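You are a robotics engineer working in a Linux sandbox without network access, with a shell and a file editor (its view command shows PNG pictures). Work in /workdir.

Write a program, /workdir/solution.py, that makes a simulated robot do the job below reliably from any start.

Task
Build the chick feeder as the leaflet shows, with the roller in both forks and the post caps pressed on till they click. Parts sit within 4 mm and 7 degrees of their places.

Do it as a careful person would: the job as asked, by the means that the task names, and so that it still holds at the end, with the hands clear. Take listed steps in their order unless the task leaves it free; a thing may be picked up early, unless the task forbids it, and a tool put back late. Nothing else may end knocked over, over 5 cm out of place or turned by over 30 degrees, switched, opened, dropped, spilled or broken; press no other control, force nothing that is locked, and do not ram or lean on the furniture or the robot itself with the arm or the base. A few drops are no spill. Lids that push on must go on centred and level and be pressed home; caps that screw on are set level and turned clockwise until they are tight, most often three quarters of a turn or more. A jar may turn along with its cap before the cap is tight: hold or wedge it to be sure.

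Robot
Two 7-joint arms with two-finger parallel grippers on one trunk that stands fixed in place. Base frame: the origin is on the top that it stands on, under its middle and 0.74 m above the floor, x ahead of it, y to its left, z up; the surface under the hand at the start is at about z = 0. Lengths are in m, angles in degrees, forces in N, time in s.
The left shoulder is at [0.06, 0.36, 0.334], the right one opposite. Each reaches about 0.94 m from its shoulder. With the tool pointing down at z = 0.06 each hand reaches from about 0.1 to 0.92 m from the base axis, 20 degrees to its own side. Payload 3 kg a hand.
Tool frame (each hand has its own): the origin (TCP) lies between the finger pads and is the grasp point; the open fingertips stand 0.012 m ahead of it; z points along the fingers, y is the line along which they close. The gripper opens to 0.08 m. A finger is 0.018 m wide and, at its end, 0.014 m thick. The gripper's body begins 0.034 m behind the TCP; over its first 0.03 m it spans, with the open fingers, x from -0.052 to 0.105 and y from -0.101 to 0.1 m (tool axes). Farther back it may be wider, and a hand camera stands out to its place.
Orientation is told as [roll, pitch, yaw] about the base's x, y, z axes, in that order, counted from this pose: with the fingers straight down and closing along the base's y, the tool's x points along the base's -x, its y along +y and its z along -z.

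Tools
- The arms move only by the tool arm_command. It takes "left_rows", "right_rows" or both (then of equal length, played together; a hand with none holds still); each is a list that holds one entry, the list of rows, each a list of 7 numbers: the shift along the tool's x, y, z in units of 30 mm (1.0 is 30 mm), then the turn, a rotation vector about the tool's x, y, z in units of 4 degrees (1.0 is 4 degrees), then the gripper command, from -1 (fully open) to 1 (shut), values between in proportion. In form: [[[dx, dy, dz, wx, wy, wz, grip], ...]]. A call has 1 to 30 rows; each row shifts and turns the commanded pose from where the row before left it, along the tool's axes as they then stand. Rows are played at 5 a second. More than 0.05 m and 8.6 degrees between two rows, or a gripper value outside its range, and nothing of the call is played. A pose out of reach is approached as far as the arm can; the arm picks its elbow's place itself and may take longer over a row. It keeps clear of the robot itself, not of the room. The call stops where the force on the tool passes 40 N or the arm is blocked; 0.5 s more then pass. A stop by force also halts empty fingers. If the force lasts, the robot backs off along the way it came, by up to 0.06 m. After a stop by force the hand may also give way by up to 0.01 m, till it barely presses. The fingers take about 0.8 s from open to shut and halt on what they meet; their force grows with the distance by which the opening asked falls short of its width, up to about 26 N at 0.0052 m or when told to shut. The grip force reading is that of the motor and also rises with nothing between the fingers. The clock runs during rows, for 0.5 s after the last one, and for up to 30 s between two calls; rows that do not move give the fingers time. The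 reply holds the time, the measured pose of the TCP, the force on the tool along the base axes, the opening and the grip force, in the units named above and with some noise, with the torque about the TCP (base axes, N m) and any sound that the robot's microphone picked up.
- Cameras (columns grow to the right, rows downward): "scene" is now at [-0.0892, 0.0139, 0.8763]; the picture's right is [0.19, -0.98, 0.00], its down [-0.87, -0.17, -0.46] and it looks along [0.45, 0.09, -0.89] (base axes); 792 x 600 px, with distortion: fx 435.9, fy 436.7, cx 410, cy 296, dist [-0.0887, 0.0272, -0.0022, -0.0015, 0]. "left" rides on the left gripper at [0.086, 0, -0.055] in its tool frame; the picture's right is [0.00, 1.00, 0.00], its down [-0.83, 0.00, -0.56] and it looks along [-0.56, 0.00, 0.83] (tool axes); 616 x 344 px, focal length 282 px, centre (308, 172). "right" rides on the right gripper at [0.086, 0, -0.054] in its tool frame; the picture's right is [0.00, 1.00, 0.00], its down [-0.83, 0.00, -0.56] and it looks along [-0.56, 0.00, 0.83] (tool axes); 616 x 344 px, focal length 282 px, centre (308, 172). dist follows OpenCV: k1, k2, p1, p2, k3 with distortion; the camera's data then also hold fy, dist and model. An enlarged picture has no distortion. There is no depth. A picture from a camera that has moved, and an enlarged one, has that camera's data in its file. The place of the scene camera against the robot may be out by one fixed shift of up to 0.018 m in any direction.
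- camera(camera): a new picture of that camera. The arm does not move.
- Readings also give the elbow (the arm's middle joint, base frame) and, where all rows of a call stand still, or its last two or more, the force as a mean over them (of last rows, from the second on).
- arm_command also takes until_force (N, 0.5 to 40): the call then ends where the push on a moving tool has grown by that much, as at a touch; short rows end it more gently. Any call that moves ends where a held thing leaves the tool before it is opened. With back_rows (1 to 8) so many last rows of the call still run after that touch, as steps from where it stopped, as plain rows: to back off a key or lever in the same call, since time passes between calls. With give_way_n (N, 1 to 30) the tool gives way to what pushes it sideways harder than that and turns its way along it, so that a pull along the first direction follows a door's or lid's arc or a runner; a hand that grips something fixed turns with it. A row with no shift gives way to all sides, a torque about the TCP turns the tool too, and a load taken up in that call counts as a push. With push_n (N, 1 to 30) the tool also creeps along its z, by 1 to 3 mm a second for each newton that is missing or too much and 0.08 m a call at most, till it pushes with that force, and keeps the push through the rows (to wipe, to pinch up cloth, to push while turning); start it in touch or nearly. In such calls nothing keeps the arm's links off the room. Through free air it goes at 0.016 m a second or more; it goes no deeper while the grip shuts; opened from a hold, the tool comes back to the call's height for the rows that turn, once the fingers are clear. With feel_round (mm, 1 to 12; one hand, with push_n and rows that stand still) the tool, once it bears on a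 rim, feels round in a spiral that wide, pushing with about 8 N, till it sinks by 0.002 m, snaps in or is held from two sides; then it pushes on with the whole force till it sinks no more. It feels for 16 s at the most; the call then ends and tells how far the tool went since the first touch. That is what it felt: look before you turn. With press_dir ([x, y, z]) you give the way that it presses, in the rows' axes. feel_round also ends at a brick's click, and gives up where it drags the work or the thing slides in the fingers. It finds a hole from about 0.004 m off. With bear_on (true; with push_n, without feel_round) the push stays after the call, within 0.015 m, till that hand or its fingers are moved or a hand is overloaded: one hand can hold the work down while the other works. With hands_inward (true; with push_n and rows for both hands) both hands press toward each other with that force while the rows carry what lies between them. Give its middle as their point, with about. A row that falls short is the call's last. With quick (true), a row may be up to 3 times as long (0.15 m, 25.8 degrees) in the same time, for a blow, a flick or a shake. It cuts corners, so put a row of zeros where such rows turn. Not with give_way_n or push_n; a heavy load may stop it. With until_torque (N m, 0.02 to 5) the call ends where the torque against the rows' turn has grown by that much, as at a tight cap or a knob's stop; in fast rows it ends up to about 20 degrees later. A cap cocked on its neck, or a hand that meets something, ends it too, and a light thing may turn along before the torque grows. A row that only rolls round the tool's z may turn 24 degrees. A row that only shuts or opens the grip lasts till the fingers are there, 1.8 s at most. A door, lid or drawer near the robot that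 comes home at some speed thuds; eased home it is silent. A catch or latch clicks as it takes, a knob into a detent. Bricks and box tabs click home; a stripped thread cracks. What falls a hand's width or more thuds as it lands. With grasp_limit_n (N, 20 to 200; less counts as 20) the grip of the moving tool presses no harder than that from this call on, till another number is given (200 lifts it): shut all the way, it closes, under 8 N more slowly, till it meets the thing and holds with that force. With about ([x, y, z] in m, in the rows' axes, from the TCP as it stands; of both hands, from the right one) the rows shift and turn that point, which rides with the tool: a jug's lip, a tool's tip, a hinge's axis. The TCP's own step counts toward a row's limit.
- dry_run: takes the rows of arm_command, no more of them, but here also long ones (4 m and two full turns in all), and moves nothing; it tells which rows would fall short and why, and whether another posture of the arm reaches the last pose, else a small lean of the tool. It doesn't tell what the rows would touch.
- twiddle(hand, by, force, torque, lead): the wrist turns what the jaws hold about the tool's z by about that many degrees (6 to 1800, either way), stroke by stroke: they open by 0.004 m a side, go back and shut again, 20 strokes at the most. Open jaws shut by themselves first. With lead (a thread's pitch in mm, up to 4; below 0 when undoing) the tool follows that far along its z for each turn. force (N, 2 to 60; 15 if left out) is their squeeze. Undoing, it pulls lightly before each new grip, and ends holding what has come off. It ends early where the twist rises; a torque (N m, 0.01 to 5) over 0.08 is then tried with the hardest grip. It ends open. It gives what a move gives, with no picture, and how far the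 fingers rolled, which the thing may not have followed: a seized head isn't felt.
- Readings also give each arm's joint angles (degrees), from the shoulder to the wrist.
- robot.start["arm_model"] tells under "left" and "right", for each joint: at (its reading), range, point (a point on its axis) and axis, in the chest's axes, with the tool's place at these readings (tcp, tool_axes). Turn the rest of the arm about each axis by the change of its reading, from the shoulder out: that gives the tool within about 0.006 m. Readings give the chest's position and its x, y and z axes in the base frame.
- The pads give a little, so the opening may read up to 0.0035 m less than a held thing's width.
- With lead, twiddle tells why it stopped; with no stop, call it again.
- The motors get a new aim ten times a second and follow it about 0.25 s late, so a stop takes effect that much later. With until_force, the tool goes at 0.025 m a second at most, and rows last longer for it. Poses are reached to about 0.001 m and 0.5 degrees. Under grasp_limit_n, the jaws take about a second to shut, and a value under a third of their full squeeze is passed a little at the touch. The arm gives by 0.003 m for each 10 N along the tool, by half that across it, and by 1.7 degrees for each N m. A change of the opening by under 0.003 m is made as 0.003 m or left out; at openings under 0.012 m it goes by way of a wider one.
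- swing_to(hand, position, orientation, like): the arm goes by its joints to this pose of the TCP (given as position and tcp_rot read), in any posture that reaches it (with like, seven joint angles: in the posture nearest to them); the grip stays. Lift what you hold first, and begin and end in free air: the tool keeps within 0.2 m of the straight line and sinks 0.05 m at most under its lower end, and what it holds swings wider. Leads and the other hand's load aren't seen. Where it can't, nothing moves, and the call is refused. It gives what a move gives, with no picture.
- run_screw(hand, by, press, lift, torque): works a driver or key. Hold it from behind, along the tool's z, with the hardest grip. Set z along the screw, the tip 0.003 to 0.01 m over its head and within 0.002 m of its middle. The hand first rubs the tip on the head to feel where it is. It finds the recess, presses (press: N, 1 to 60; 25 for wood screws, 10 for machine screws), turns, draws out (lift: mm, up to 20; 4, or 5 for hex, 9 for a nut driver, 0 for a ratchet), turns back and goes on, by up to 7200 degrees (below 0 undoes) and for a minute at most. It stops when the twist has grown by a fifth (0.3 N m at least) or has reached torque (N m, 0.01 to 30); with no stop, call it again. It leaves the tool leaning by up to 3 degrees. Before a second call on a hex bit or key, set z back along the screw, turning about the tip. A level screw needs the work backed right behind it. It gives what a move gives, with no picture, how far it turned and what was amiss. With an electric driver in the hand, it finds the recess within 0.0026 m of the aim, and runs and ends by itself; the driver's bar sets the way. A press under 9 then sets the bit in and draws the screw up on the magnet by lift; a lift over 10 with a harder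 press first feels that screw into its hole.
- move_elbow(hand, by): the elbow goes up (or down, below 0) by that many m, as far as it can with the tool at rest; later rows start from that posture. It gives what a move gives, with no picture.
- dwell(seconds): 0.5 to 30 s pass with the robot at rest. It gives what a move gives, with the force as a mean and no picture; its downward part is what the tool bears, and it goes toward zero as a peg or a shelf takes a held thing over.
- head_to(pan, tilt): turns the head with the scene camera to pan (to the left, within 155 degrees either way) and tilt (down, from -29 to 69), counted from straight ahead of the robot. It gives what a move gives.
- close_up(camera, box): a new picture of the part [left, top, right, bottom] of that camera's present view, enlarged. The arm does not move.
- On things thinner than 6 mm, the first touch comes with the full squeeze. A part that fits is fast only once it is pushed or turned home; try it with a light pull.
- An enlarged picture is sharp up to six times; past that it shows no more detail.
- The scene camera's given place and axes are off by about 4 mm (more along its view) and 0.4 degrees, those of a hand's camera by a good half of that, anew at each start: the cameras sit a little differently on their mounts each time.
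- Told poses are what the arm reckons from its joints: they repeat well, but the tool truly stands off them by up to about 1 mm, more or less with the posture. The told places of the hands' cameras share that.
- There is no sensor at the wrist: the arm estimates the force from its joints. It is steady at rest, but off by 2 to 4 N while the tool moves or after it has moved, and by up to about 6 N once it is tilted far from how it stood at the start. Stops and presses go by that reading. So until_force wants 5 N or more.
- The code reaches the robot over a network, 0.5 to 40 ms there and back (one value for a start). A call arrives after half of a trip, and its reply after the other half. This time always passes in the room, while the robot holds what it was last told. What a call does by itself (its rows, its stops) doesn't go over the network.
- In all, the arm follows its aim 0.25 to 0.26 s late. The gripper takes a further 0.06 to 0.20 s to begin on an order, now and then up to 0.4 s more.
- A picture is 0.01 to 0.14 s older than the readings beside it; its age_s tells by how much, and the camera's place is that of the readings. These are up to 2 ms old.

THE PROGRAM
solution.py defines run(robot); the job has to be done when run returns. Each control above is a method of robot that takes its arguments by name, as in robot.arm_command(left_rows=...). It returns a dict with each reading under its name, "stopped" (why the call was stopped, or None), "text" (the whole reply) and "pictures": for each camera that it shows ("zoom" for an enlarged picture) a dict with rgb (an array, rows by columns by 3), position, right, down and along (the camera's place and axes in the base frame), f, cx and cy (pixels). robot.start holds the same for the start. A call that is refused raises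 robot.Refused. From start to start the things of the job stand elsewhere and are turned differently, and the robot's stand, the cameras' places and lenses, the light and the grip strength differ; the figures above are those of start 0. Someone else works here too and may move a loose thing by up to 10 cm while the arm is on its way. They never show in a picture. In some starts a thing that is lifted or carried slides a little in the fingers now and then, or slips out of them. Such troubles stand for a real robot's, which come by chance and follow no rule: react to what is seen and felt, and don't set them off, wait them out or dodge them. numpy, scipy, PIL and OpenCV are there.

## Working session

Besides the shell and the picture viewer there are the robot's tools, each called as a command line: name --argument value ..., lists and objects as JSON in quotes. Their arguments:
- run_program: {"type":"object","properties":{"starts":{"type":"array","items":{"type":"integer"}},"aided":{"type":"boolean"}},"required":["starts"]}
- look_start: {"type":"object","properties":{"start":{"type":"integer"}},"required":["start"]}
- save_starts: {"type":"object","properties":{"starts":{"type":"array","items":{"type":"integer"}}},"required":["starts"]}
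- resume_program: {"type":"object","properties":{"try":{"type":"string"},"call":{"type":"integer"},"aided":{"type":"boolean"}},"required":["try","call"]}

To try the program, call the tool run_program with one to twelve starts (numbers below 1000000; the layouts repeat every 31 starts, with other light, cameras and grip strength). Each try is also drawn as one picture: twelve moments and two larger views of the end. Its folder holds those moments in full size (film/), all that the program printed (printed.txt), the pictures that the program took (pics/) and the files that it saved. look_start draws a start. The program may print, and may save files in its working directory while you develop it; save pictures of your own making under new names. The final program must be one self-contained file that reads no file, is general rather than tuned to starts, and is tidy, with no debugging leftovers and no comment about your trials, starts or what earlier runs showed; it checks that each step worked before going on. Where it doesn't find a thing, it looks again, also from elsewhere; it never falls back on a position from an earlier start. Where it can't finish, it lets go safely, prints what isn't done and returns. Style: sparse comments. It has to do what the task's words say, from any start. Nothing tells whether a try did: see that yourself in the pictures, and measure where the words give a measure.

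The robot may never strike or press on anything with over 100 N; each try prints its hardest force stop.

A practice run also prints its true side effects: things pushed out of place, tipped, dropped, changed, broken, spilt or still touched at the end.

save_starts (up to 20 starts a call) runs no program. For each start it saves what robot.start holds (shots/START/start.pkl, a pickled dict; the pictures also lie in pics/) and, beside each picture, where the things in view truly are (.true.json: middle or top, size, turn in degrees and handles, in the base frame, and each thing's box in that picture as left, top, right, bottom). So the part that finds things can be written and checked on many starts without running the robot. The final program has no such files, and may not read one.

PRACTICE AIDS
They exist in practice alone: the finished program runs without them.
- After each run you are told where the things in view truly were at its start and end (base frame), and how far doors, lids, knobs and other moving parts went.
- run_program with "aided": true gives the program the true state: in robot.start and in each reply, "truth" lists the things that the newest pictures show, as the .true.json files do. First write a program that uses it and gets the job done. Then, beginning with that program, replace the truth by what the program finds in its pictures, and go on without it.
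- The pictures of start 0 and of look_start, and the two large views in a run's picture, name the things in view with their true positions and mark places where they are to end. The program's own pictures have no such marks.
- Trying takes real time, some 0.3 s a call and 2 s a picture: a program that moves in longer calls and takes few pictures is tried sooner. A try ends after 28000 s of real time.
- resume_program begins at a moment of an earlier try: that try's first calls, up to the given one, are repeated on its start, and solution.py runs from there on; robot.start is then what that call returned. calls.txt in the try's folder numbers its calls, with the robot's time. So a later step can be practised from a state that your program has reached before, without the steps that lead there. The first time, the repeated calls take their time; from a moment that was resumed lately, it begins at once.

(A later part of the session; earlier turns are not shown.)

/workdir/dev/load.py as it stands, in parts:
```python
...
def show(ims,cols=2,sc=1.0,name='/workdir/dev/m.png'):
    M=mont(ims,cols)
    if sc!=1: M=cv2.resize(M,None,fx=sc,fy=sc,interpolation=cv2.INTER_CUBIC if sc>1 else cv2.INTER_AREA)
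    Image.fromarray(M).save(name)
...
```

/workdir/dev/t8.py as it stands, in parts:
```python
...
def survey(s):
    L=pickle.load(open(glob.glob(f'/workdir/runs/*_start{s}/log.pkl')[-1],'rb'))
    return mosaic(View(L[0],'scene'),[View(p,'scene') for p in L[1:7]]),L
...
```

```bash
cd /workdir && cat src/c_vision.py src/d_kin.py src/e_rig.py
```

```text
# ---------------------------------------------------------------- pictures and edge fitting

GAMMA = 2.2


class View:
    """A picture without distortion, with its camera's pose and what stood in the way."""

    def __init__(self, picture, camera, mend=None, blockers=()):
        self.camera, self.blockers = camera, list(blockers)
        self.f, self.centre = picture["f"], np.array([picture["cx"], picture["cy"]])
        rgb = np.ascontiguousarray(picture["rgb"])
        if "dist" in picture:
            lens = np.array([[self.f, 0, self.centre[0]], [0, picture["fy"], self.centre[1]], [0, 0, 1]])
            plain = lens.copy()
            plain[1, 1] = self.f
            rgb = cv2.undistort(rgb, lens, np.asarray(picture["dist"], float), None, plain)
        self.rgb = rgb
        self.size = np.array(rgb.shape[1::-1])
        axes = np.column_stack([picture[k] for k in ("right", "down", "along")])
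        self.told = pose(picture["position"], Rotation.from_matrix(axes).as_matrix())
        self.T = self.told if mend is None else self.told @ mend
        self._smooth = None

    @property
    def eye(self):
        return self.T[:3, 3]

    def project(self, points):
        local = (np.asarray(points, float) - self.eye) @ self.T[:3, :3]
        depth = np.maximum(local[..., 2], 1e-4)
        return local[..., :2] / depth[..., None] * self.f + self.centre - 0.5, depth

    def rays(self, pixels):
        flat = (np.asarray(pixels, float) + 0.5 - self.centre) / self.f
        return np.concatenate([flat, np.ones_like(flat[..., :1])], -1) @ self.T[:3, :3].T

    def at_height(self, pixels, z):
        rays = self.rays(pixels)
        return self.eye + rays * ((z - self.eye[2]) / np.minimum(rays[..., 2:], -1e-3))

    def shows(self, pixels, margin=2):
        return ((pixels > margin) & (pixels < self.size - 1 - margin)).all(-1)

    def sample(self, pixels):
        """Brightness and two colour differences at a grid of pixels."""
        if self._smooth is None:
            mix = np.array([[0.3, 0.5, 0.2], [0.9, -0.9, 0.0], [0.3, 0.3, -0.6]], np.float32)
            self._smooth = cv2.GaussianBlur((self.rgb.astype(np.float32) / 255) ** GAMMA, (0, 0), 0.8) @ mix.T
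        pixels = pixels.astype(np.float32)
        return cv2.remap(self._smooth, pixels[..., 0], pixels[..., 1], cv2.INTER_LINEAR,
                         borderMode=cv2.BORDER_REPLICATE)


class Edges:
    """The colour steps that pictures show across the visible edges of a shape at one pose."""

    PEAKS = 5

    def __init__(self, shape, T, views, cov, others=()):
        own, rest = Solids([(shape, T)]), list(others)
        found = [self.gather(shape, T, view, cov, own, Solids(rest + view.blockers)) for view in views]
        counts = [len(f[0]) for f in found]
        self.view = np.repeat(np.arange(len(views)), counts)
        self.slope, self.steps, self.strength, self.grain, self.weight, self.line, self.points = (
            np.concatenate(column) for column in zip(*found))

    def gather(self, shape, T, view, cov, own, rest):
        points, tangent = carry(T, shape.spots), shape.tangent @ T[:3, :3].T
        normal = unit(np.cross(tangent, points - view.eye))
        points = points + normal * shape.radius[:, None]
        normal = unit(np.cross(tangent, points - view.eye))
        sight = unit(points - view.eye)
        pixels, depth = view.project(points)
        length = np.linalg.norm(np.cross(tangent, sight), axis=1)
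        keep = view.shows(pixels) & (length > 0.15)
        index = np.flatnonzero(keep)
        probe = points[index] + (normal * np.sign(shape.radius)[:, None] - 2 * sight)[index] * (
            0.42 * np.abs(shape.radius[index, None]))
        index = index[~own.hide(view.eye, probe, -0.15 * MM) & ~rest.hide(view.eye, points[index] - sight[index] * MM)]
        if not len(index):
            empty = np.zeros((0, self.PEAKS))
            return np.zeros((0, 6)), empty, empty, empty[:, 0], empty[:, 0], np.zeros(0, int), np.zeros((0, 3))
        points, tangent, normal, pixels = points[index], tangent[index], normal[index], pixels[index]

        lengthwise = (view.project(points + tangent * 1e-4)[0] - pixels) / 1e-4
        across = unit(lengthwise)[:, ::-1] * (1, -1)
        scale = (((view.project(points + normal * 1e-4)[0] - pixels) / 1e-4) * across).sum(1)
        across, scale = across * np.sign(scale)[:, None], np.abs(scale)
        slope = np.hstack([normal, np.cross(points - T[:3, 3], normal)])
        reach = np.clip((3 * np.sqrt(((slope @ cov) * slope).sum(1)) + 0.7 * MM) * scale, 4, 120)
        ticks = np.arange(-int(reach.max()) - 2, int(reach.max()) + 3)

        line = pixels[:, None] + ticks[None, :, None] * across[:, None]
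        stride = lengthwise * np.minimum(shape.run[index], 12 / np.linalg.norm(lengthwise, axis=1))[:, None]
        profile = np.mean([view.sample(line + k * stride[:, None]) for k in (-0.4, -0.2, 0, 0.2, 0.4)], axis=0)
        change = np.linalg.norm(profile[:, 2:] - profile[:, :-2], axis=2) / 2
        light = GAMMA * (cv2.blur(profile[:, 1:-1, 0], (9, 1)) ** (1 / GAMMA) + 0.1) ** GAMMA
        left, middle, right = change[:, :-2], change[:, 1:-1], change[:, 2:]
        contrast = (middle / light[:, 1:-1]) ** 2
        peak = (middle > left) & (middle >= right) & (np.abs(ticks[2:-2]) <= reach[:, None]) & view.shows(line[:, 2:-2], 1)
        strength = np.where(peak, contrast / (contrast + 0.035 ** 2), 0)
        place = ticks[2:-2] + np.clip(0.5 * (left - right) / np.minimum(left - 2 * middle + right, -1e-6), -0.5, 0.5)
        best = np.argsort(-strength, axis=1)[:, :self.PEAKS]
        steps = np.take_along_axis(place, best, 1) / scale[:, None]
        grain = np.hypot(0.12 * MM, 0.4 / scale)
        seen = shape.run[index] * length[index]
        weight = seen / np.sqrt(np.bincount(shape.line[index], seen)[shape.line[index]] * 10 * MM)
        return slope, steps, np.take_along_axis(strength, best, 1), grain, weight, shape.line[index], points

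    def match(self, deltas, blur):
        """For each nudge and edge spot: the step that suits best, and how well."""
        miss = self.steps[None] - (deltas @ self.slope.T)[..., None]
        width = np.hypot(blur, 1.5 * self.grain)[None, :, None]
        fit = self.strength[None] * np.exp(-0.5 * (miss / width).astype(np.float32) ** 2)
        best = fit.argmax(2)[..., None]
        return np.take_along_axis(miss, best, 2)[..., 0], np.take_along_axis(fit, best, 2)[..., 0]

    def solve(self, starts, blurs, mean, information):
        deltas = starts
        outer = (self.slope[:, :, None] * self.slope[:, None]).reshape(-1, 36)
        for blur in blurs:
            miss, fit = self.match(deltas, blur)
            weight = fit * self.weight / (self.grain ** 2 + blur ** 2)
            known = (weight @ outer).reshape(-1, 6, 6) + information
            pull = (weight * miss) @ self.slope + (mean - deltas) @ information
            deltas = deltas + np.linalg.solve(known, pull[..., None])[..., 0]
        score = self.match(deltas, blurs[-1])[1] @ self.weight
        score -= 0.05 * (((deltas - mean) @ information) * (deltas - mean)).sum(1)
        return deltas, score, known


class Fit:
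    """The pose of a shape that suits the pictures best, from a guess and its covariance.

    `support` is the share of its visible edges that the pictures confirm.
    """

    def __init__(self, shape, guess, cov, views, others=(), tries=120):
        self.T, self.cov, self.support, self.seen = guess, cov, 0.0, 0.0
        self.supports = np.zeros(len(views))
        information = np.linalg.inv(cov)
        noise = np.random.default_rng(0).standard_normal((tries, 6))
        noise[0] = 0
        for share, count in ((1.0, tries), (0.3, tries // 3), (0.05, 1)):
            edges = Edges(shape, self.T, views, cov * share ** 2, others)
            if len(edges.weight) < 4:
                return
            reach = np.sqrt(((edges.slope @ cov) * edges.slope).sum(1).mean()) * share
            starts = noise[:max(count, 1)] @ np.linalg.cholesky(cov).T * share
            mean = offset(self.T, guess)
            deltas, score, _ = edges.solve(starts, [0.5 * reach, 0.35 * reach, 0.25 * reach, 0.15 * reach], mean, information)
            deltas = deltas[np.argsort(-score)[:12]]
            deltas, score, known = edges.solve(deltas, [0.1 * reach, 0.05 * reach, 0, 0, 0], mean, information)
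            best = score.argmax()
            self.T, self.cov = nudged(self.T, deltas[best]), np.linalg.inv(known[best])
        self.miss, self.fit = (a[0] for a in edges.match(deltas[best][None], 0.25 * MM))
        self.edges, self.seen = edges, edges.weight.sum()
        self.support = self.fit @ edges.weight / self.seen
        shares = np.bincount(edges.view, edges.weight, len(views))
        self.supports = np.bincount(edges.view, self.fit * edges.weight, len(views)) / np.maximum(shares, 1e-9)


class Mounts:
    """How the cameras truly sit and where the base is, from every sighting of the base so far."""

    CAMERAS = ("left", "right", "scene")

    def __init__(self):
        self.sightings = []
        self.mend = {camera: np.eye(4) for camera in self.CAMERAS}
        self.base = None

    def add(self, view, fit):
        seen = view.told @ inverse(view.T) @ fit.T
        self.sightings.append((view.camera, view.told, seen, fit.cov))
        level = pose((*seen[:2, 3], BASE_HEIGHT)) @ spin(z=np.arctan2(seen[1, 0], seen[0, 0]) / DEG)
        priors = [spread(1.8, 0.25), spread(1.8, 0.25), spread(12, 0.7), spread((100, 100, 0.5), (0.03, 0.03, 10))]
        known, pull = np.zeros((24, 24)), np.zeros(24)
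        for i, prior in enumerate(priors):
            known[6 * i:6 * i + 6, 6 * i:6 * i + 6] = np.linalg.inv(prior)
        for camera, told, seen, cov in self.sightings:
            arm = lever(seen[:3, 3] - told[:3, 3])
            slope = np.zeros((6, 24))
            i = 6 * self.CAMERAS.index(camera)
            slope[:, i:i + 6] = -arm @ np.kron(np.eye(2), told[:3, :3])
            slope[:, 18:] = np.eye(6)
            weight = np.linalg.inv(4 * cov + arm @ spread(0.4, 0.06) @ arm.T)
            known += slope.T @ weight @ slope
            pull += slope.T @ weight @ offset(level, seen)
        solution = np.linalg.solve(known, pull).reshape(4, 6)
        self.mend = {camera: nudged(np.eye(4), delta) for camera, delta in zip(self.CAMERAS, solution)}
        self.base = nudged(level, solution[3])


# ---------------------------------------------------------------- the arms' geometry

CAMERA = pose((0.0855, 0, -0.0545), np.array([[0, -0.8273, -0.5617], [1, 0, 0], [0, -0.5617, 0.8273]]))
PALM = Shape("palm", [box(22, 103, (-64, -33)), box(32, 103, (-108, -64)), box((-54, -20), 18, (-80, -40)),
                      box(25, 92, (-148, -108)), box(44, 44, (-200, -100))])
BOOM = Shape("boom", [box((74, 110), 17, (-84, -48)), box((20, 80), 8, (-100, -66))])
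FINGER = Shape("finger", [box(9, (0, 14), (-9, 12)), box(10, (6, 20), (-20, -9)), box(11, (10, 27), (-34, -20))])
FOOT = Shape("foot", [box((-155, 75), 100, (0, 25)), box((-150, 72), 75, (0, 145))])
MAST = Shape("mast", [box(52, 52, (0, 110)), box((-90, 66), 42, (90, 170)), box((-60, 25), 25, (0, 800)),
                      box((-150, 60), 80, (780, 950))])


def hand_at(T, width, boom=True):
    fingers = [(FINGER, T @ side @ shift(y=width / 2)) for side in (np.eye(4), HALF_TURN[0])]
    return fingers + [(PALM, T)] + [(BOOM, T)] * boom


def rolls(axis, angles):
    """Rotations about one axis, or one axis each, by many angles."""
    return Rotation.from_rotvec(axis * np.asarray(angles)[:, None]).as_matrix()


def dot(a, b):
    return (a * b).sum(-1)


def angle_about(axis, u, v):
    return np.arctan2(dot(axis, np.cross(u, v)), dot(u, v) - dot(axis, u) * dot(axis, v))


def angles_for(axis, u, v, value):
    """The two turns of u about the axis after which u . v has that value; NaN where there are none."""
    fixed = dot(axis, u) * dot(axis, v)
    ratio = (value - fixed) / np.maximum(np.hypot(dot(axis, np.cross(u, v)), dot(u, v) - fixed), 1e-9)
    swing = np.where(np.abs(ratio) <= 1, np.arccos(np.clip(ratio, -1, 1)), np.nan)
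    return angle_about(axis, u, v)[:, None] + swing[:, None] * (-1, 1)


class Arm:
    """Forward and inverse kinematics of one arm, with balls that wrap its links. Angles in degrees."""

    def __init__(self, model, chest):
        self.at = np.array(model["at"], float)
        self.low, self.high = np.array(model["range"], float).T
        self.point = carry(chest, model["point"])
        self.axis = unit(np.array(model["axis"]) @ chest[:3, :3].T)
        self.tool = chest @ pose(model["tcp"], Rotation.from_matrix(np.array(model["tool_axes"]).T).as_matrix())
        shoulder, top, elbow, wrist = self.point[[0, 2, 3, 4]]
        back = self.axis[4] * np.sign(self.axis[4] @ (elbow - wrist))
        balls = [(0, shoulder - UP * d, 0.06) for d in (0.16, 0.09)]
        balls += [(1, shoulder + self.axis[1] * d, 0.066) for d in (-0.06, 0, 0.06)]
        balls += [(1, shoulder + (top - shoulder) * k, 0.06) for k in (0.3, 0.55, 0.8)]
        self.trunk = len(balls)
        balls += [(2, elbow + self.axis[3] * d, 0.062) for d in (-0.05, 0.05)]
        balls += [(3, wrist + back * d, 0.06) for d in (0.34, 0.27, 0.2)]
        self.wrist = len(balls)
        balls += [(4, wrist + back * d + self.axis[5] * s, 0.048) for d in (0.13, 0.06, 0) for s in (-0.06, 0.06)]
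        balls += [(5, wrist, 0.055)] + [(6, carry(self.tool, (0, 0, z)), 0.052) for z in (-0.25, -0.2)]
        self.link, self.ball, self.radius = (np.array(column) for column in zip(*balls))

    def links(self, q):
        R, t, motions = np.tile(np.eye(3), (len(q), 1, 1)), np.zeros((len(q), 3)), []
        for point, axis, angle in zip(self.point, self.axis, ((q - self.at) * DEG).T):
            step = rolls(axis, angle)
            t = t + (R @ (point - step @ point)[..., None])[..., 0]
            R = R @ step
            motions.append((R, t))
        return np.stack([R for R, _ in motions], 1), np.stack([t for _, t in motions], 1)

    def tools(self, q):
        R, t = self.links(q)
        return [pose(shift_, turn_) @ self.tool for turn_, shift_ in zip(R[:, 6], t[:, 6])]

    def balls(self, q):
        R, t = self.links(q)
        return (R[:, self.link] @ self.ball[..., None])[..., 0] + t[:, self.link]

    def postures(self, T, last=None):
        """Joint angles that put the tool at T: all of them, for each given angle of the last joint."""
        a, (shoulder, elbow, wrist, flange) = self.axis, self.point[[0, 3, 4, 6]]
        last = np.arange(self.low[6] + 2, self.high[6], 3.0) if last is None else last
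        moved = T @ inverse(self.tool)
        undo = rolls(a[6], (self.at[6] - last) * DEG)
        s = {"q7": (last - self.at[6]) * DEG, "hand": moved[:3, :3] @ undo,
             "reach": carry(moved, undo @ (wrist - flange) + flange) - shoulder}

        def branch(name, angles):
            rows, columns = np.nonzero(np.isfinite(angles))
            s.update({key: value[rows] for key, value in s.items()})
            s[name] = angles[rows, columns]
            return len(rows)

        fore, upper = wrist - elbow, shoulder - elbow
        value = (fore @ fore + upper @ upper - dot(s["reach"], s["reach"])) / 2
        if not branch("q4", angles_for(a[3], np.tile(fore, (len(last), 1)), upper, value)):
            return np.zeros((0, 7))
        s["bend"] = rolls(a[3], s["q4"])
        bent, way = unit(s["bend"] @ fore - upper), unit(s["reach"])
        hinge = unit(np.cross(bent, way))
        s["aim"] = rolls(hinge, angle_about(hinge, bent, way))
        if not branch("swivel", angles_for(way, s["aim"] @ s["bend"] @ a[4], s["hand"] @ a[5], a[4] @ a[5])):
            return np.zeros((0, 7))
        s["arm"] = rolls(unit(s["reach"]), s["swivel"]) @ s["aim"]
        lean = np.clip(s["arm"] @ a[2] @ a[0], -0.999999, 0.999999)
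        if not branch("q2", angles_for(a[1], np.tile(a[2], (len(lean), 1)), a[0], lean)):
            return np.zeros((0, 7))
        second = rolls(a[1], s["q2"])
        q1 = angle_about(a[0], second @ a[2], s["arm"] @ a[2])
        q3 = angle_about(a[2], a[1], (rolls(a[0], q1) @ second).transpose(0, 2, 1) @ s["arm"] @ a[1])
        rest = (s["arm"] @ s["bend"]).transpose(0, 2, 1) @ s["hand"]
        q5 = angle_about(a[4], a[5], rest @ a[5])
        q6 = angle_about(a[5], a[4], rolls(a[4], -q5) @ rest @ a[4])
        q = np.column_stack([q1, s["q2"], q3, s["q4"], q5, q6, s["q7"]]) / DEG + self.at
        q = (q - self.low) % 360 + self.low
        return q[self.slack(q).min(1) > 1.5]

    def slack(self, q):
        return np.minimum(q - self.low, self.high - q)

    def strain(self, q):
        """Low for postures well inside the joints' ranges, with the elbow up and the wrist plain."""
        tight = np.maximum(0, 1 - self.slack(q) / (35, 25, 35, 15, 35, 25, 30))
        return 4 * (tight ** 2).sum(1) + (q[:, 2] / 90) ** 2 + (q[:, 4] / 120) ** 2 + (q[:, 0] / 170) ** 2

    def follow(self, q, T):
        """The posture at T that the arm would slip into from q nearby, or None."""
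        options = self.postures(T, q[6] + np.arange(-24.0, 25.0))
        if not len(options):
            return None
        change = np.abs(options - q)
        best = np.argmin(((change / 25) ** 2).sum(1) + self.strain(options))
        return options[best] if change[best].max() < 40 else None


# ---------------------------------------------------------------- the robot

OPEN = 0.08


def numbers(array):
    return np.asarray(array, float).tolist()


class Hand:
    def __init__(self, name, arm):
        self.name, self.arm = name, arm
        self.grip = -1.0
        self.part, self.hold = None, None

    def read(self, reply):
        def value(key):
            return np.array(reply[f"{self.name}_{key}"], float)

        self.T = pose(value("position")) @ spin(*value("tcp_rot")) @ POINTING_DOWN
        self.q, self.force = value("joint angles"), value("wrist_force")
        self.width = float(value("gripper_width"))


class Rig:
    """Moves the hands and takes pictures."""

    def __init__(self, robot):
        self.robot, self.mounts = robot, Mounts()
        start = robot.start
        chest = pose(start["chest position"], np.array(start["chest axes"]).T)
        self.hands = [Hand(name, Arm(start["arm_model"][name], chest)) for name in HANDS]
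        self.note(start)

    def note(self, reply):
        for hand in self.hands:
            hand.read(reply)
        return reply

    def other(self, hand):
        return self.hands[hand is self.hands[0]]

    def play(self, hand, rows, **options):
        return self.note(self.robot.arm_command(**{f"{hand.name}_rows": [rows]}, **options))

    def glide(self, hand, *targets, step=0.025, **options):
        """Straight moves through the targets; ends early where a call is stopped."""
        rows, T = [], hand.T
        for target in targets:
            distance, angle = apart(T, target)
            count = max(1, int(np.ceil(max(distance / step, angle / min(7.0, 300 * step)))))
            delta = offset(T, target) / count
            for _ in range(count):
                local = delta.reshape(2, 3) @ T[:3, :3]
                rows.append(numbers([*local[0] / 0.03, *local[1] / (4 * DEG), hand.grip]))
                T = nudged(T, delta)
        for i in range(0, len(rows), 30):
            reply = self.play(hand, rows[i:i + 30], **options)
            if reply["stopped"]:
                break
        return reply

    def stay(self, hand, rows, **options):
        return self.play(hand, [[0.0] * 6 + [hand.grip]] * rows, **options)

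    def jaws(self, hand, width):
        hand.grip = float(np.clip(1 - 2 * width / OPEN, -1, 1))
        return self.stay(hand, 2)

    def swing(self, hand, T, q):
        angles = Rotation.from_matrix((T @ inverse(POINTING_DOWN))[:3, :3]).as_euler("xyz", degrees=True)
        return self.note(self.robot.swing_to(hand=hand.name, position=numbers(T[:3, 3]), orientation=numbers(angles),
                                             like=numbers(q)))

    def blockers(self):
        return [placed for hand in self.hands for placed in hand_at(hand.T, hand.width, boom=False)]

    def look(self, camera):
        picture = self.note(self.robot.camera(camera=camera))["pictures"][camera]
        return View(picture, camera, self.mounts.mend[camera], self.blockers())
```

```bash
cd /workdir && cat dev/load.py dev/truth.py dev/ml.py dev/xh.py dev/t8.py dev/t9.py
```

```text
import glob,os,pickle,numpy as np,cv2
from PIL import Image
_src=sorted(glob.glob('/workdir/src/*.py'))
for _f in _src: exec(compile(open(_f).read(),_f,'exec'),globals())
from mont import mont
np.set_printoptions(precision=3,suppress=True,linewidth=170)
def draw(view,shape,T,others=(),im=None,col=(255,0,255),gain=1.0):
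    im=np.clip(view.rgb*float(gain),0,255).astype(np.uint8) if im is None else im
    e=Edges(shape,T,[view],spread(0.1,0.01),others)
    if len(e.points):
        px,_=view.project(e.points)
        for p in px: cv2.circle(im,(int(round(p[0]*16)),int(round(p[1]*16))),12,col,-1,cv2.LINE_AA,4)
    return im
def show(ims,cols=2,sc=1.0,name='/workdir/dev/m.png'):
    M=mont(ims,cols)
    if sc!=1: M=cv2.resize(M,None,fx=sc,fy=sc,interpolation=cv2.INTER_CUBIC if sc>1 else cv2.INTER_AREA)
    Image.fromarray(M).save(name)
def fmt(T):
    return '%s %s'%(np.round(T[:3,3]*1000,2),np.round(Rotation.from_matrix(T[:3,:3]).as_euler('xyz',degrees=True),2))
def sd(C): return np.round(np.sqrt(np.diag(C))/np.r_[[MM]*3,[DEG]*3],2)
from load import *
import json
def things(s):
    out={}
    for cam in ['scene','left','right']:
        for x in json.load(open(f'/workdir/shots/{s}/pics/000_{cam}.true.json'))['things']:
            out[(x['name'],tuple(x['centre']))]=x
    return list(out.values())
def placed(th):
    out=[]
    for x in th:
        c=x['centre'];n=x['name'];y=x['yaw']
        if n=='feeder base': out.append((BASE,pose((c[0],c[1],0.038))@spin(z=y)))
        if n=='feed trough': out.append((TROUGH,pose((c[0],c[1],c[2]-0.02))@spin(z=y)))
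        if n=='wire hoop': out.append((HOOP,pose(c)@spin(z=90)@spin(y=-3)@shift(z=-0.047)))
        if n=='trough divider': out.append((DIVIDER,pose((c[0],c[1],c[2]-0.029))@spin(z=y)))
        if n=='forked post': out.append((POST,pose((c[0],c[1],c[2]-0.073))@spin(z=y)))
        if n=='guard roller': out.append((ROLLER,pose(c)@spin(z=y)))
        if n=='post cap': out.append((CAP,pose((c[0],c[1],c[2]-0.009))@spin(z=y)))
    if not any(s is BASE for s,_ in out):
        p=max((T for s,T in out if s is POST),key=lambda T:T[1,3]); out.append((BASE,pose((p[0,3]+0.01,p[1,3]-0.39,0.038))@spin(z=90)))
    return out
def start(s): return pickle.load(open(f'/workdir/shots/{s}/start.pkl','rb'))
import sys,numpy as np,pickle,cv2
from PIL import Image
from mont import mont
log=pickle.load(open(sys.argv[1],'rb')); cols=int(sys.argv[2]); sc=float(sys.argv[3])
ims=[]
for k in sys.argv[4:]:
    im=log[int(k)]['rgb'].copy(); cv2.putText(im,k+' '+log[int(k)].get('tag',''),(5,20),0,0.6,(255,255,0),1); ims.append(im)
M=mont(ims,cols)
if sc!=1: M=cv2.resize(M,None,fx=sc,fy=sc,interpolation=cv2.INTER_CUBIC if sc>1 else cv2.INTER_AREA)
Image.fromarray(M).save('/workdir/dev/m.png')

import pickle
LOG=[]
def tools(robot):
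    if 'arm_model' not in robot.start:
        robot.start['arm_model']=pickle.load(open('/workdir/shots/0/start.pkl','rb'))['arm_model']
    rig=Rig(robot); L,R=rig.hands
    def pic(cam,tag,box=None):
        r=robot.camera(camera=cam) if box is None else robot.close_up(camera=cam,box=box)
        p=list(r['pictures'].values())[0]
        LOG.append(dict(p,cam=cam,tag=tag,truth=r.get('truth'),hands={h.name:(h.T.copy(),h.width) for h in rig.hands})); print('pic',len(LOG)-1,tag)
        return r
    def P(x,y,z,yaw=0): return pose((x,y,z))@spin(z=yaw)@POINTING_DOWN
    def sw(h,T):
        q=h.arm.postures(T); q=q[np.argmin(h.arm.strain(q)+((q-h.q)**2).sum(1)/200**2)]
        rep('swing',h,rig.swing(h,T,q))
    def rep(tag,h,r,full=False):
        print('%-10s t=%.1f'%(tag,r['time_s']),np.round(h.T[:3,3]*1000,1),r[h.name+'_tcp_rot'],'F',h.force,'w',h.width,r[h.name+'_grasp_force'],(r['stopped'] or '')[14:90])
        ex=[l for l in r['text'].split('\n') if not l.startswith(('left_','right_','chest','head','time_s','stopped','right joints','left joints'))]
        if ex: print('    ',ex,[k for k in r if not k.startswith(('left_','right_','chest','head'))])
    def go(tag,h,T,full=False,**kw): r=rig.glide(h,T,**kw); rep(tag,h,r,full); return r
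    def jaws(h,w): rep('jaws',h,rig.jaws(h,w))
    def feel(h,mm=3,n=10): rep('feel',h,rig.stay(h,5,push_n=n,feel_round=mm),True)
    globals().update(locals())
def run(robot):
    tools(robot)
    try: body()
    finally: pickle.dump(LOG,open('log.pkl','wb'))
from truth import *
def mosaic(whole,tiles,zoom=2.5):
    v=View.__new__(View); v.__dict__.update(whole.__dict__)
    v.f,v.centre,v.size=whole.f*zoom,whole.centre*zoom,(whole.size*zoom).astype(int); v._smooth=None
    back=cv2.resize(whole.rgb,tuple(v.size),interpolation=cv2.INTER_CUBIC).astype(np.float32); out=back.copy()
    def K(w): return np.array([[w.f,0,w.centre[0]-.5],[0,w.f,w.centre[1]-.5],[0,0,1]])
    for t in tiles:
        H=K(v)@v.told[:3,:3].T@t.told[:3,:3]@np.linalg.inv(K(t))
        im=cv2.warpPerspective(t.rgb,H,tuple(v.size)).astype(np.float32)
        m=cv2.warpPerspective(np.ones(t.rgb.shape[:2],np.float32),H,tuple(v.size))>0.999
        g=back[m].sum()/im[m].sum()
        out[m]=im[m]*g
    v.rgb=np.clip(out,0,255).astype(np.uint8); return v
def survey(s):
    L=pickle.load(open(glob.glob(f'/workdir/runs/*_start{s}/log.pkl')[-1],'rb'))
    return mosaic(View(L[0],'scene'),[View(p,'scene') for p in L[1:7]]),L
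if __name__=='__main__':
    ims=[]
    for s in (44,47):
        v,L=survey(s); ims.append(v.rgb[300:1250]); print(len(L[0]['truth']),type(L[0]['truth']))
    show(ims,1,0.9)
from t8 import *
from plot import Ax
A=[Ax((-20,200),(0,1.02),900,520,20) for _ in range(2)]+[Ax((10,70),(0,1.02),900,520,5) for _ in range(2)]
col=dict(base=(0,0,255),trough=(120,120,120),hoop=(0,220,0),divider=(220,200,0),post=(60,20,0),roller=(255,0,255),cap=(255,0,0),table=(0,150,150),rack=(255,140,0))
rng=np.random.default_rng(0)
def samples(v,P,B):
    im=cv2.GaussianBlur(v.rgb.astype(np.float32),(0,0),1.0)
    def at(X):
        px=np.round(v.project(X)[0]).astype(int); px=px[v.shows(px)]; return im[px[:,1],px[:,0]]
    S={}
    for sh,T in P:
        if sh is HOOP:
            T=Fit(HOOP,T,spread((3,3,1),(3,1,1)),[v]).T; X=carry(T,np.vstack([along(a,b,0.02) for a,b,r in sh.rods[1:4]]))
        elif sh is BASE: X=carry(T,np.c_[rng.uniform(-.16,.16,30),rng.choice([-1,1],30)*rng.uniform(.046,.055,30),np.zeros(30)])
        else: X=carry(T,sh.middle+sh.half*rng.uniform(-.4,.4,(12,3))+[0,0,0.015*(sh is not CAP and sh is not ROLLER)])
        S[sh.name]=np.vstack([S.get(sh.name,np.zeros((0,3))),at(X)])
    b=B[:3,3]; S['rack']=at(np.array([[b[0]+0.03+dx,b[1]-0.25-0.044*k,0.02] for k in range(4) for dx in (-0.05,0.05)]+[[b[0]-0.07,b[1]+y,0.01] for y in (-.1,-.05,.05,.1)]))
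    S['table']=at(np.c_[rng.uniform(0.3,0.7,20),b[1]+rng.uniform(.45,.6,20),np.zeros(20)])
    return S
def plot(S,k,ref):
    for n,c in S.items():
        if not len(c): continue
        c=c/ref*np.array([1.08,1,0.68]); h=cv2.cvtColor((c/c.max())[None].astype(np.float32),cv2.COLOR_RGB2HSV)[0]
        for a in A[k::2]: a.plot((h[:,0]+20)%360-20,h[:,1],col[n])
for s in range(40,52):
    v,L=survey(s); P=placed(L[0]['truth']); B=[T for sh,T in P if sh is BASE][0]
    f=Fit(BASE,B,spread(10,0.7),[v],tries=300); print(s,'%.2f'%f.support,(offset(B,f.T)/np.r_[[MM]*3,[DEG]*3]).round(1),end=' '); v.T=B@inverse(f.T)@v.T
    S=samples(v,P,B); ref=np.median(S['base'],0); print((ref/ref[1]).round(2),ref[1].round()); plot(S,0,ref)
P=placed(things(0)); B=[T for sh,T in P if sh is BASE][0]
L=pickle.load(open('/workdir/runs/006_start0/log.pkl','rb'))
for cam,i0,idx in (('left',0,[0,4,8,16,20,24,28,30]),('right',33,[33,37,41,49,50,53,56,58,62])):
    ref=np.median(samples(View(L[i0],cam),P,B)['base'],0); print(cam,ref/ref[1])
    for i in idx: plot(samples(View(L[i],cam),P,B),1,ref)
show([a.im for a in A])
```

View /workdir/start0/pics/000_scene.png

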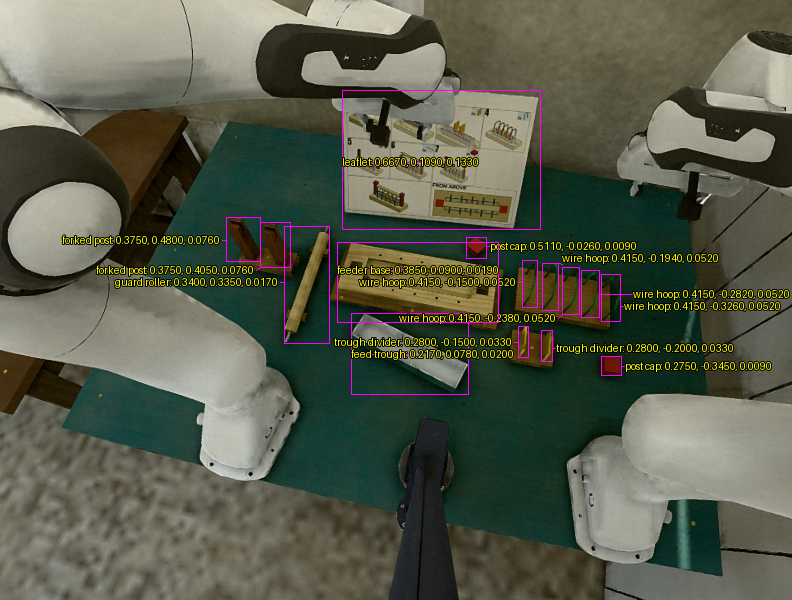

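```bash
cd /workdir/dev && cat > t10.py <<'E'
from t8 import *
ims=[]
for s in (40,41,42,43):
    v,L=survey(s); ims.append(v.rgb[250:1350,100:1900])
show(ims,2,0.52)
E
python3 t10.py; cat x5.py; cat mont.py
```

```text
def body():
    for h,s in ((L,1),(R,-1)):
        T=h.T.copy(); T[2,3]=max(T[2,3],0.45); go('up',h,T,step=0.045)
        sw(h,P(0.45,0.36*s,0.6))
    robot.head_to(pan=0,tilt=62)
    r=pic('scene','all'); v=View(r['pictures']['scene'],'scene')
    px=v.project([(x,y,0) for x in (-0.05,0.8) for y in (-0.8,0.8)])[0]; print(px.round(),v.f)
    top=max(0,v.project([0.72,0,0.0])[0][1]); bot=min(600,v.project([-0.05,0,0.0])[0][1]); print(top,bot)
    for t in (top,bot-240):
        for l in (0,237,475): pic('scene','tile',[l,int(t),l+317,int(t)+240])
import pickle,sys,numpy as np,cv2
from PIL import Image
def mont(ims,cols,scale=1.0):
    ims=[cv2.resize(i,None,fx=scale,fy=scale,interpolation=cv2.INTER_AREA) if scale!=1 else i for i in ims]
    h=max(i.shape[0] for i in ims);w=max(i.shape[1] for i in ims)
    rows=(len(ims)+cols-1)//cols
    M=np.zeros((rows*h,cols*w,3),np.uint8)
    for k,i in enumerate(ims): M[k//cols*h:k//cols*h+i.shape[0],k%cols*w:k%cols*w+i.shape[1]]=i
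    return M
if __name__=='__main__':
    ims=[]
    for s in sys.argv[2:]:
        d=pickle.load(open(f'/workdir/shots/{s}/start.pkl','rb'))
        im=d['pictures']['scene']['rgb'].copy()
        cv2.putText(im,s,(10,40),0,1.2,(255,255,0),2)
        ims.append(im)
    Image.fromarray(mont(ims,2)).save(sys.argv[1])
```

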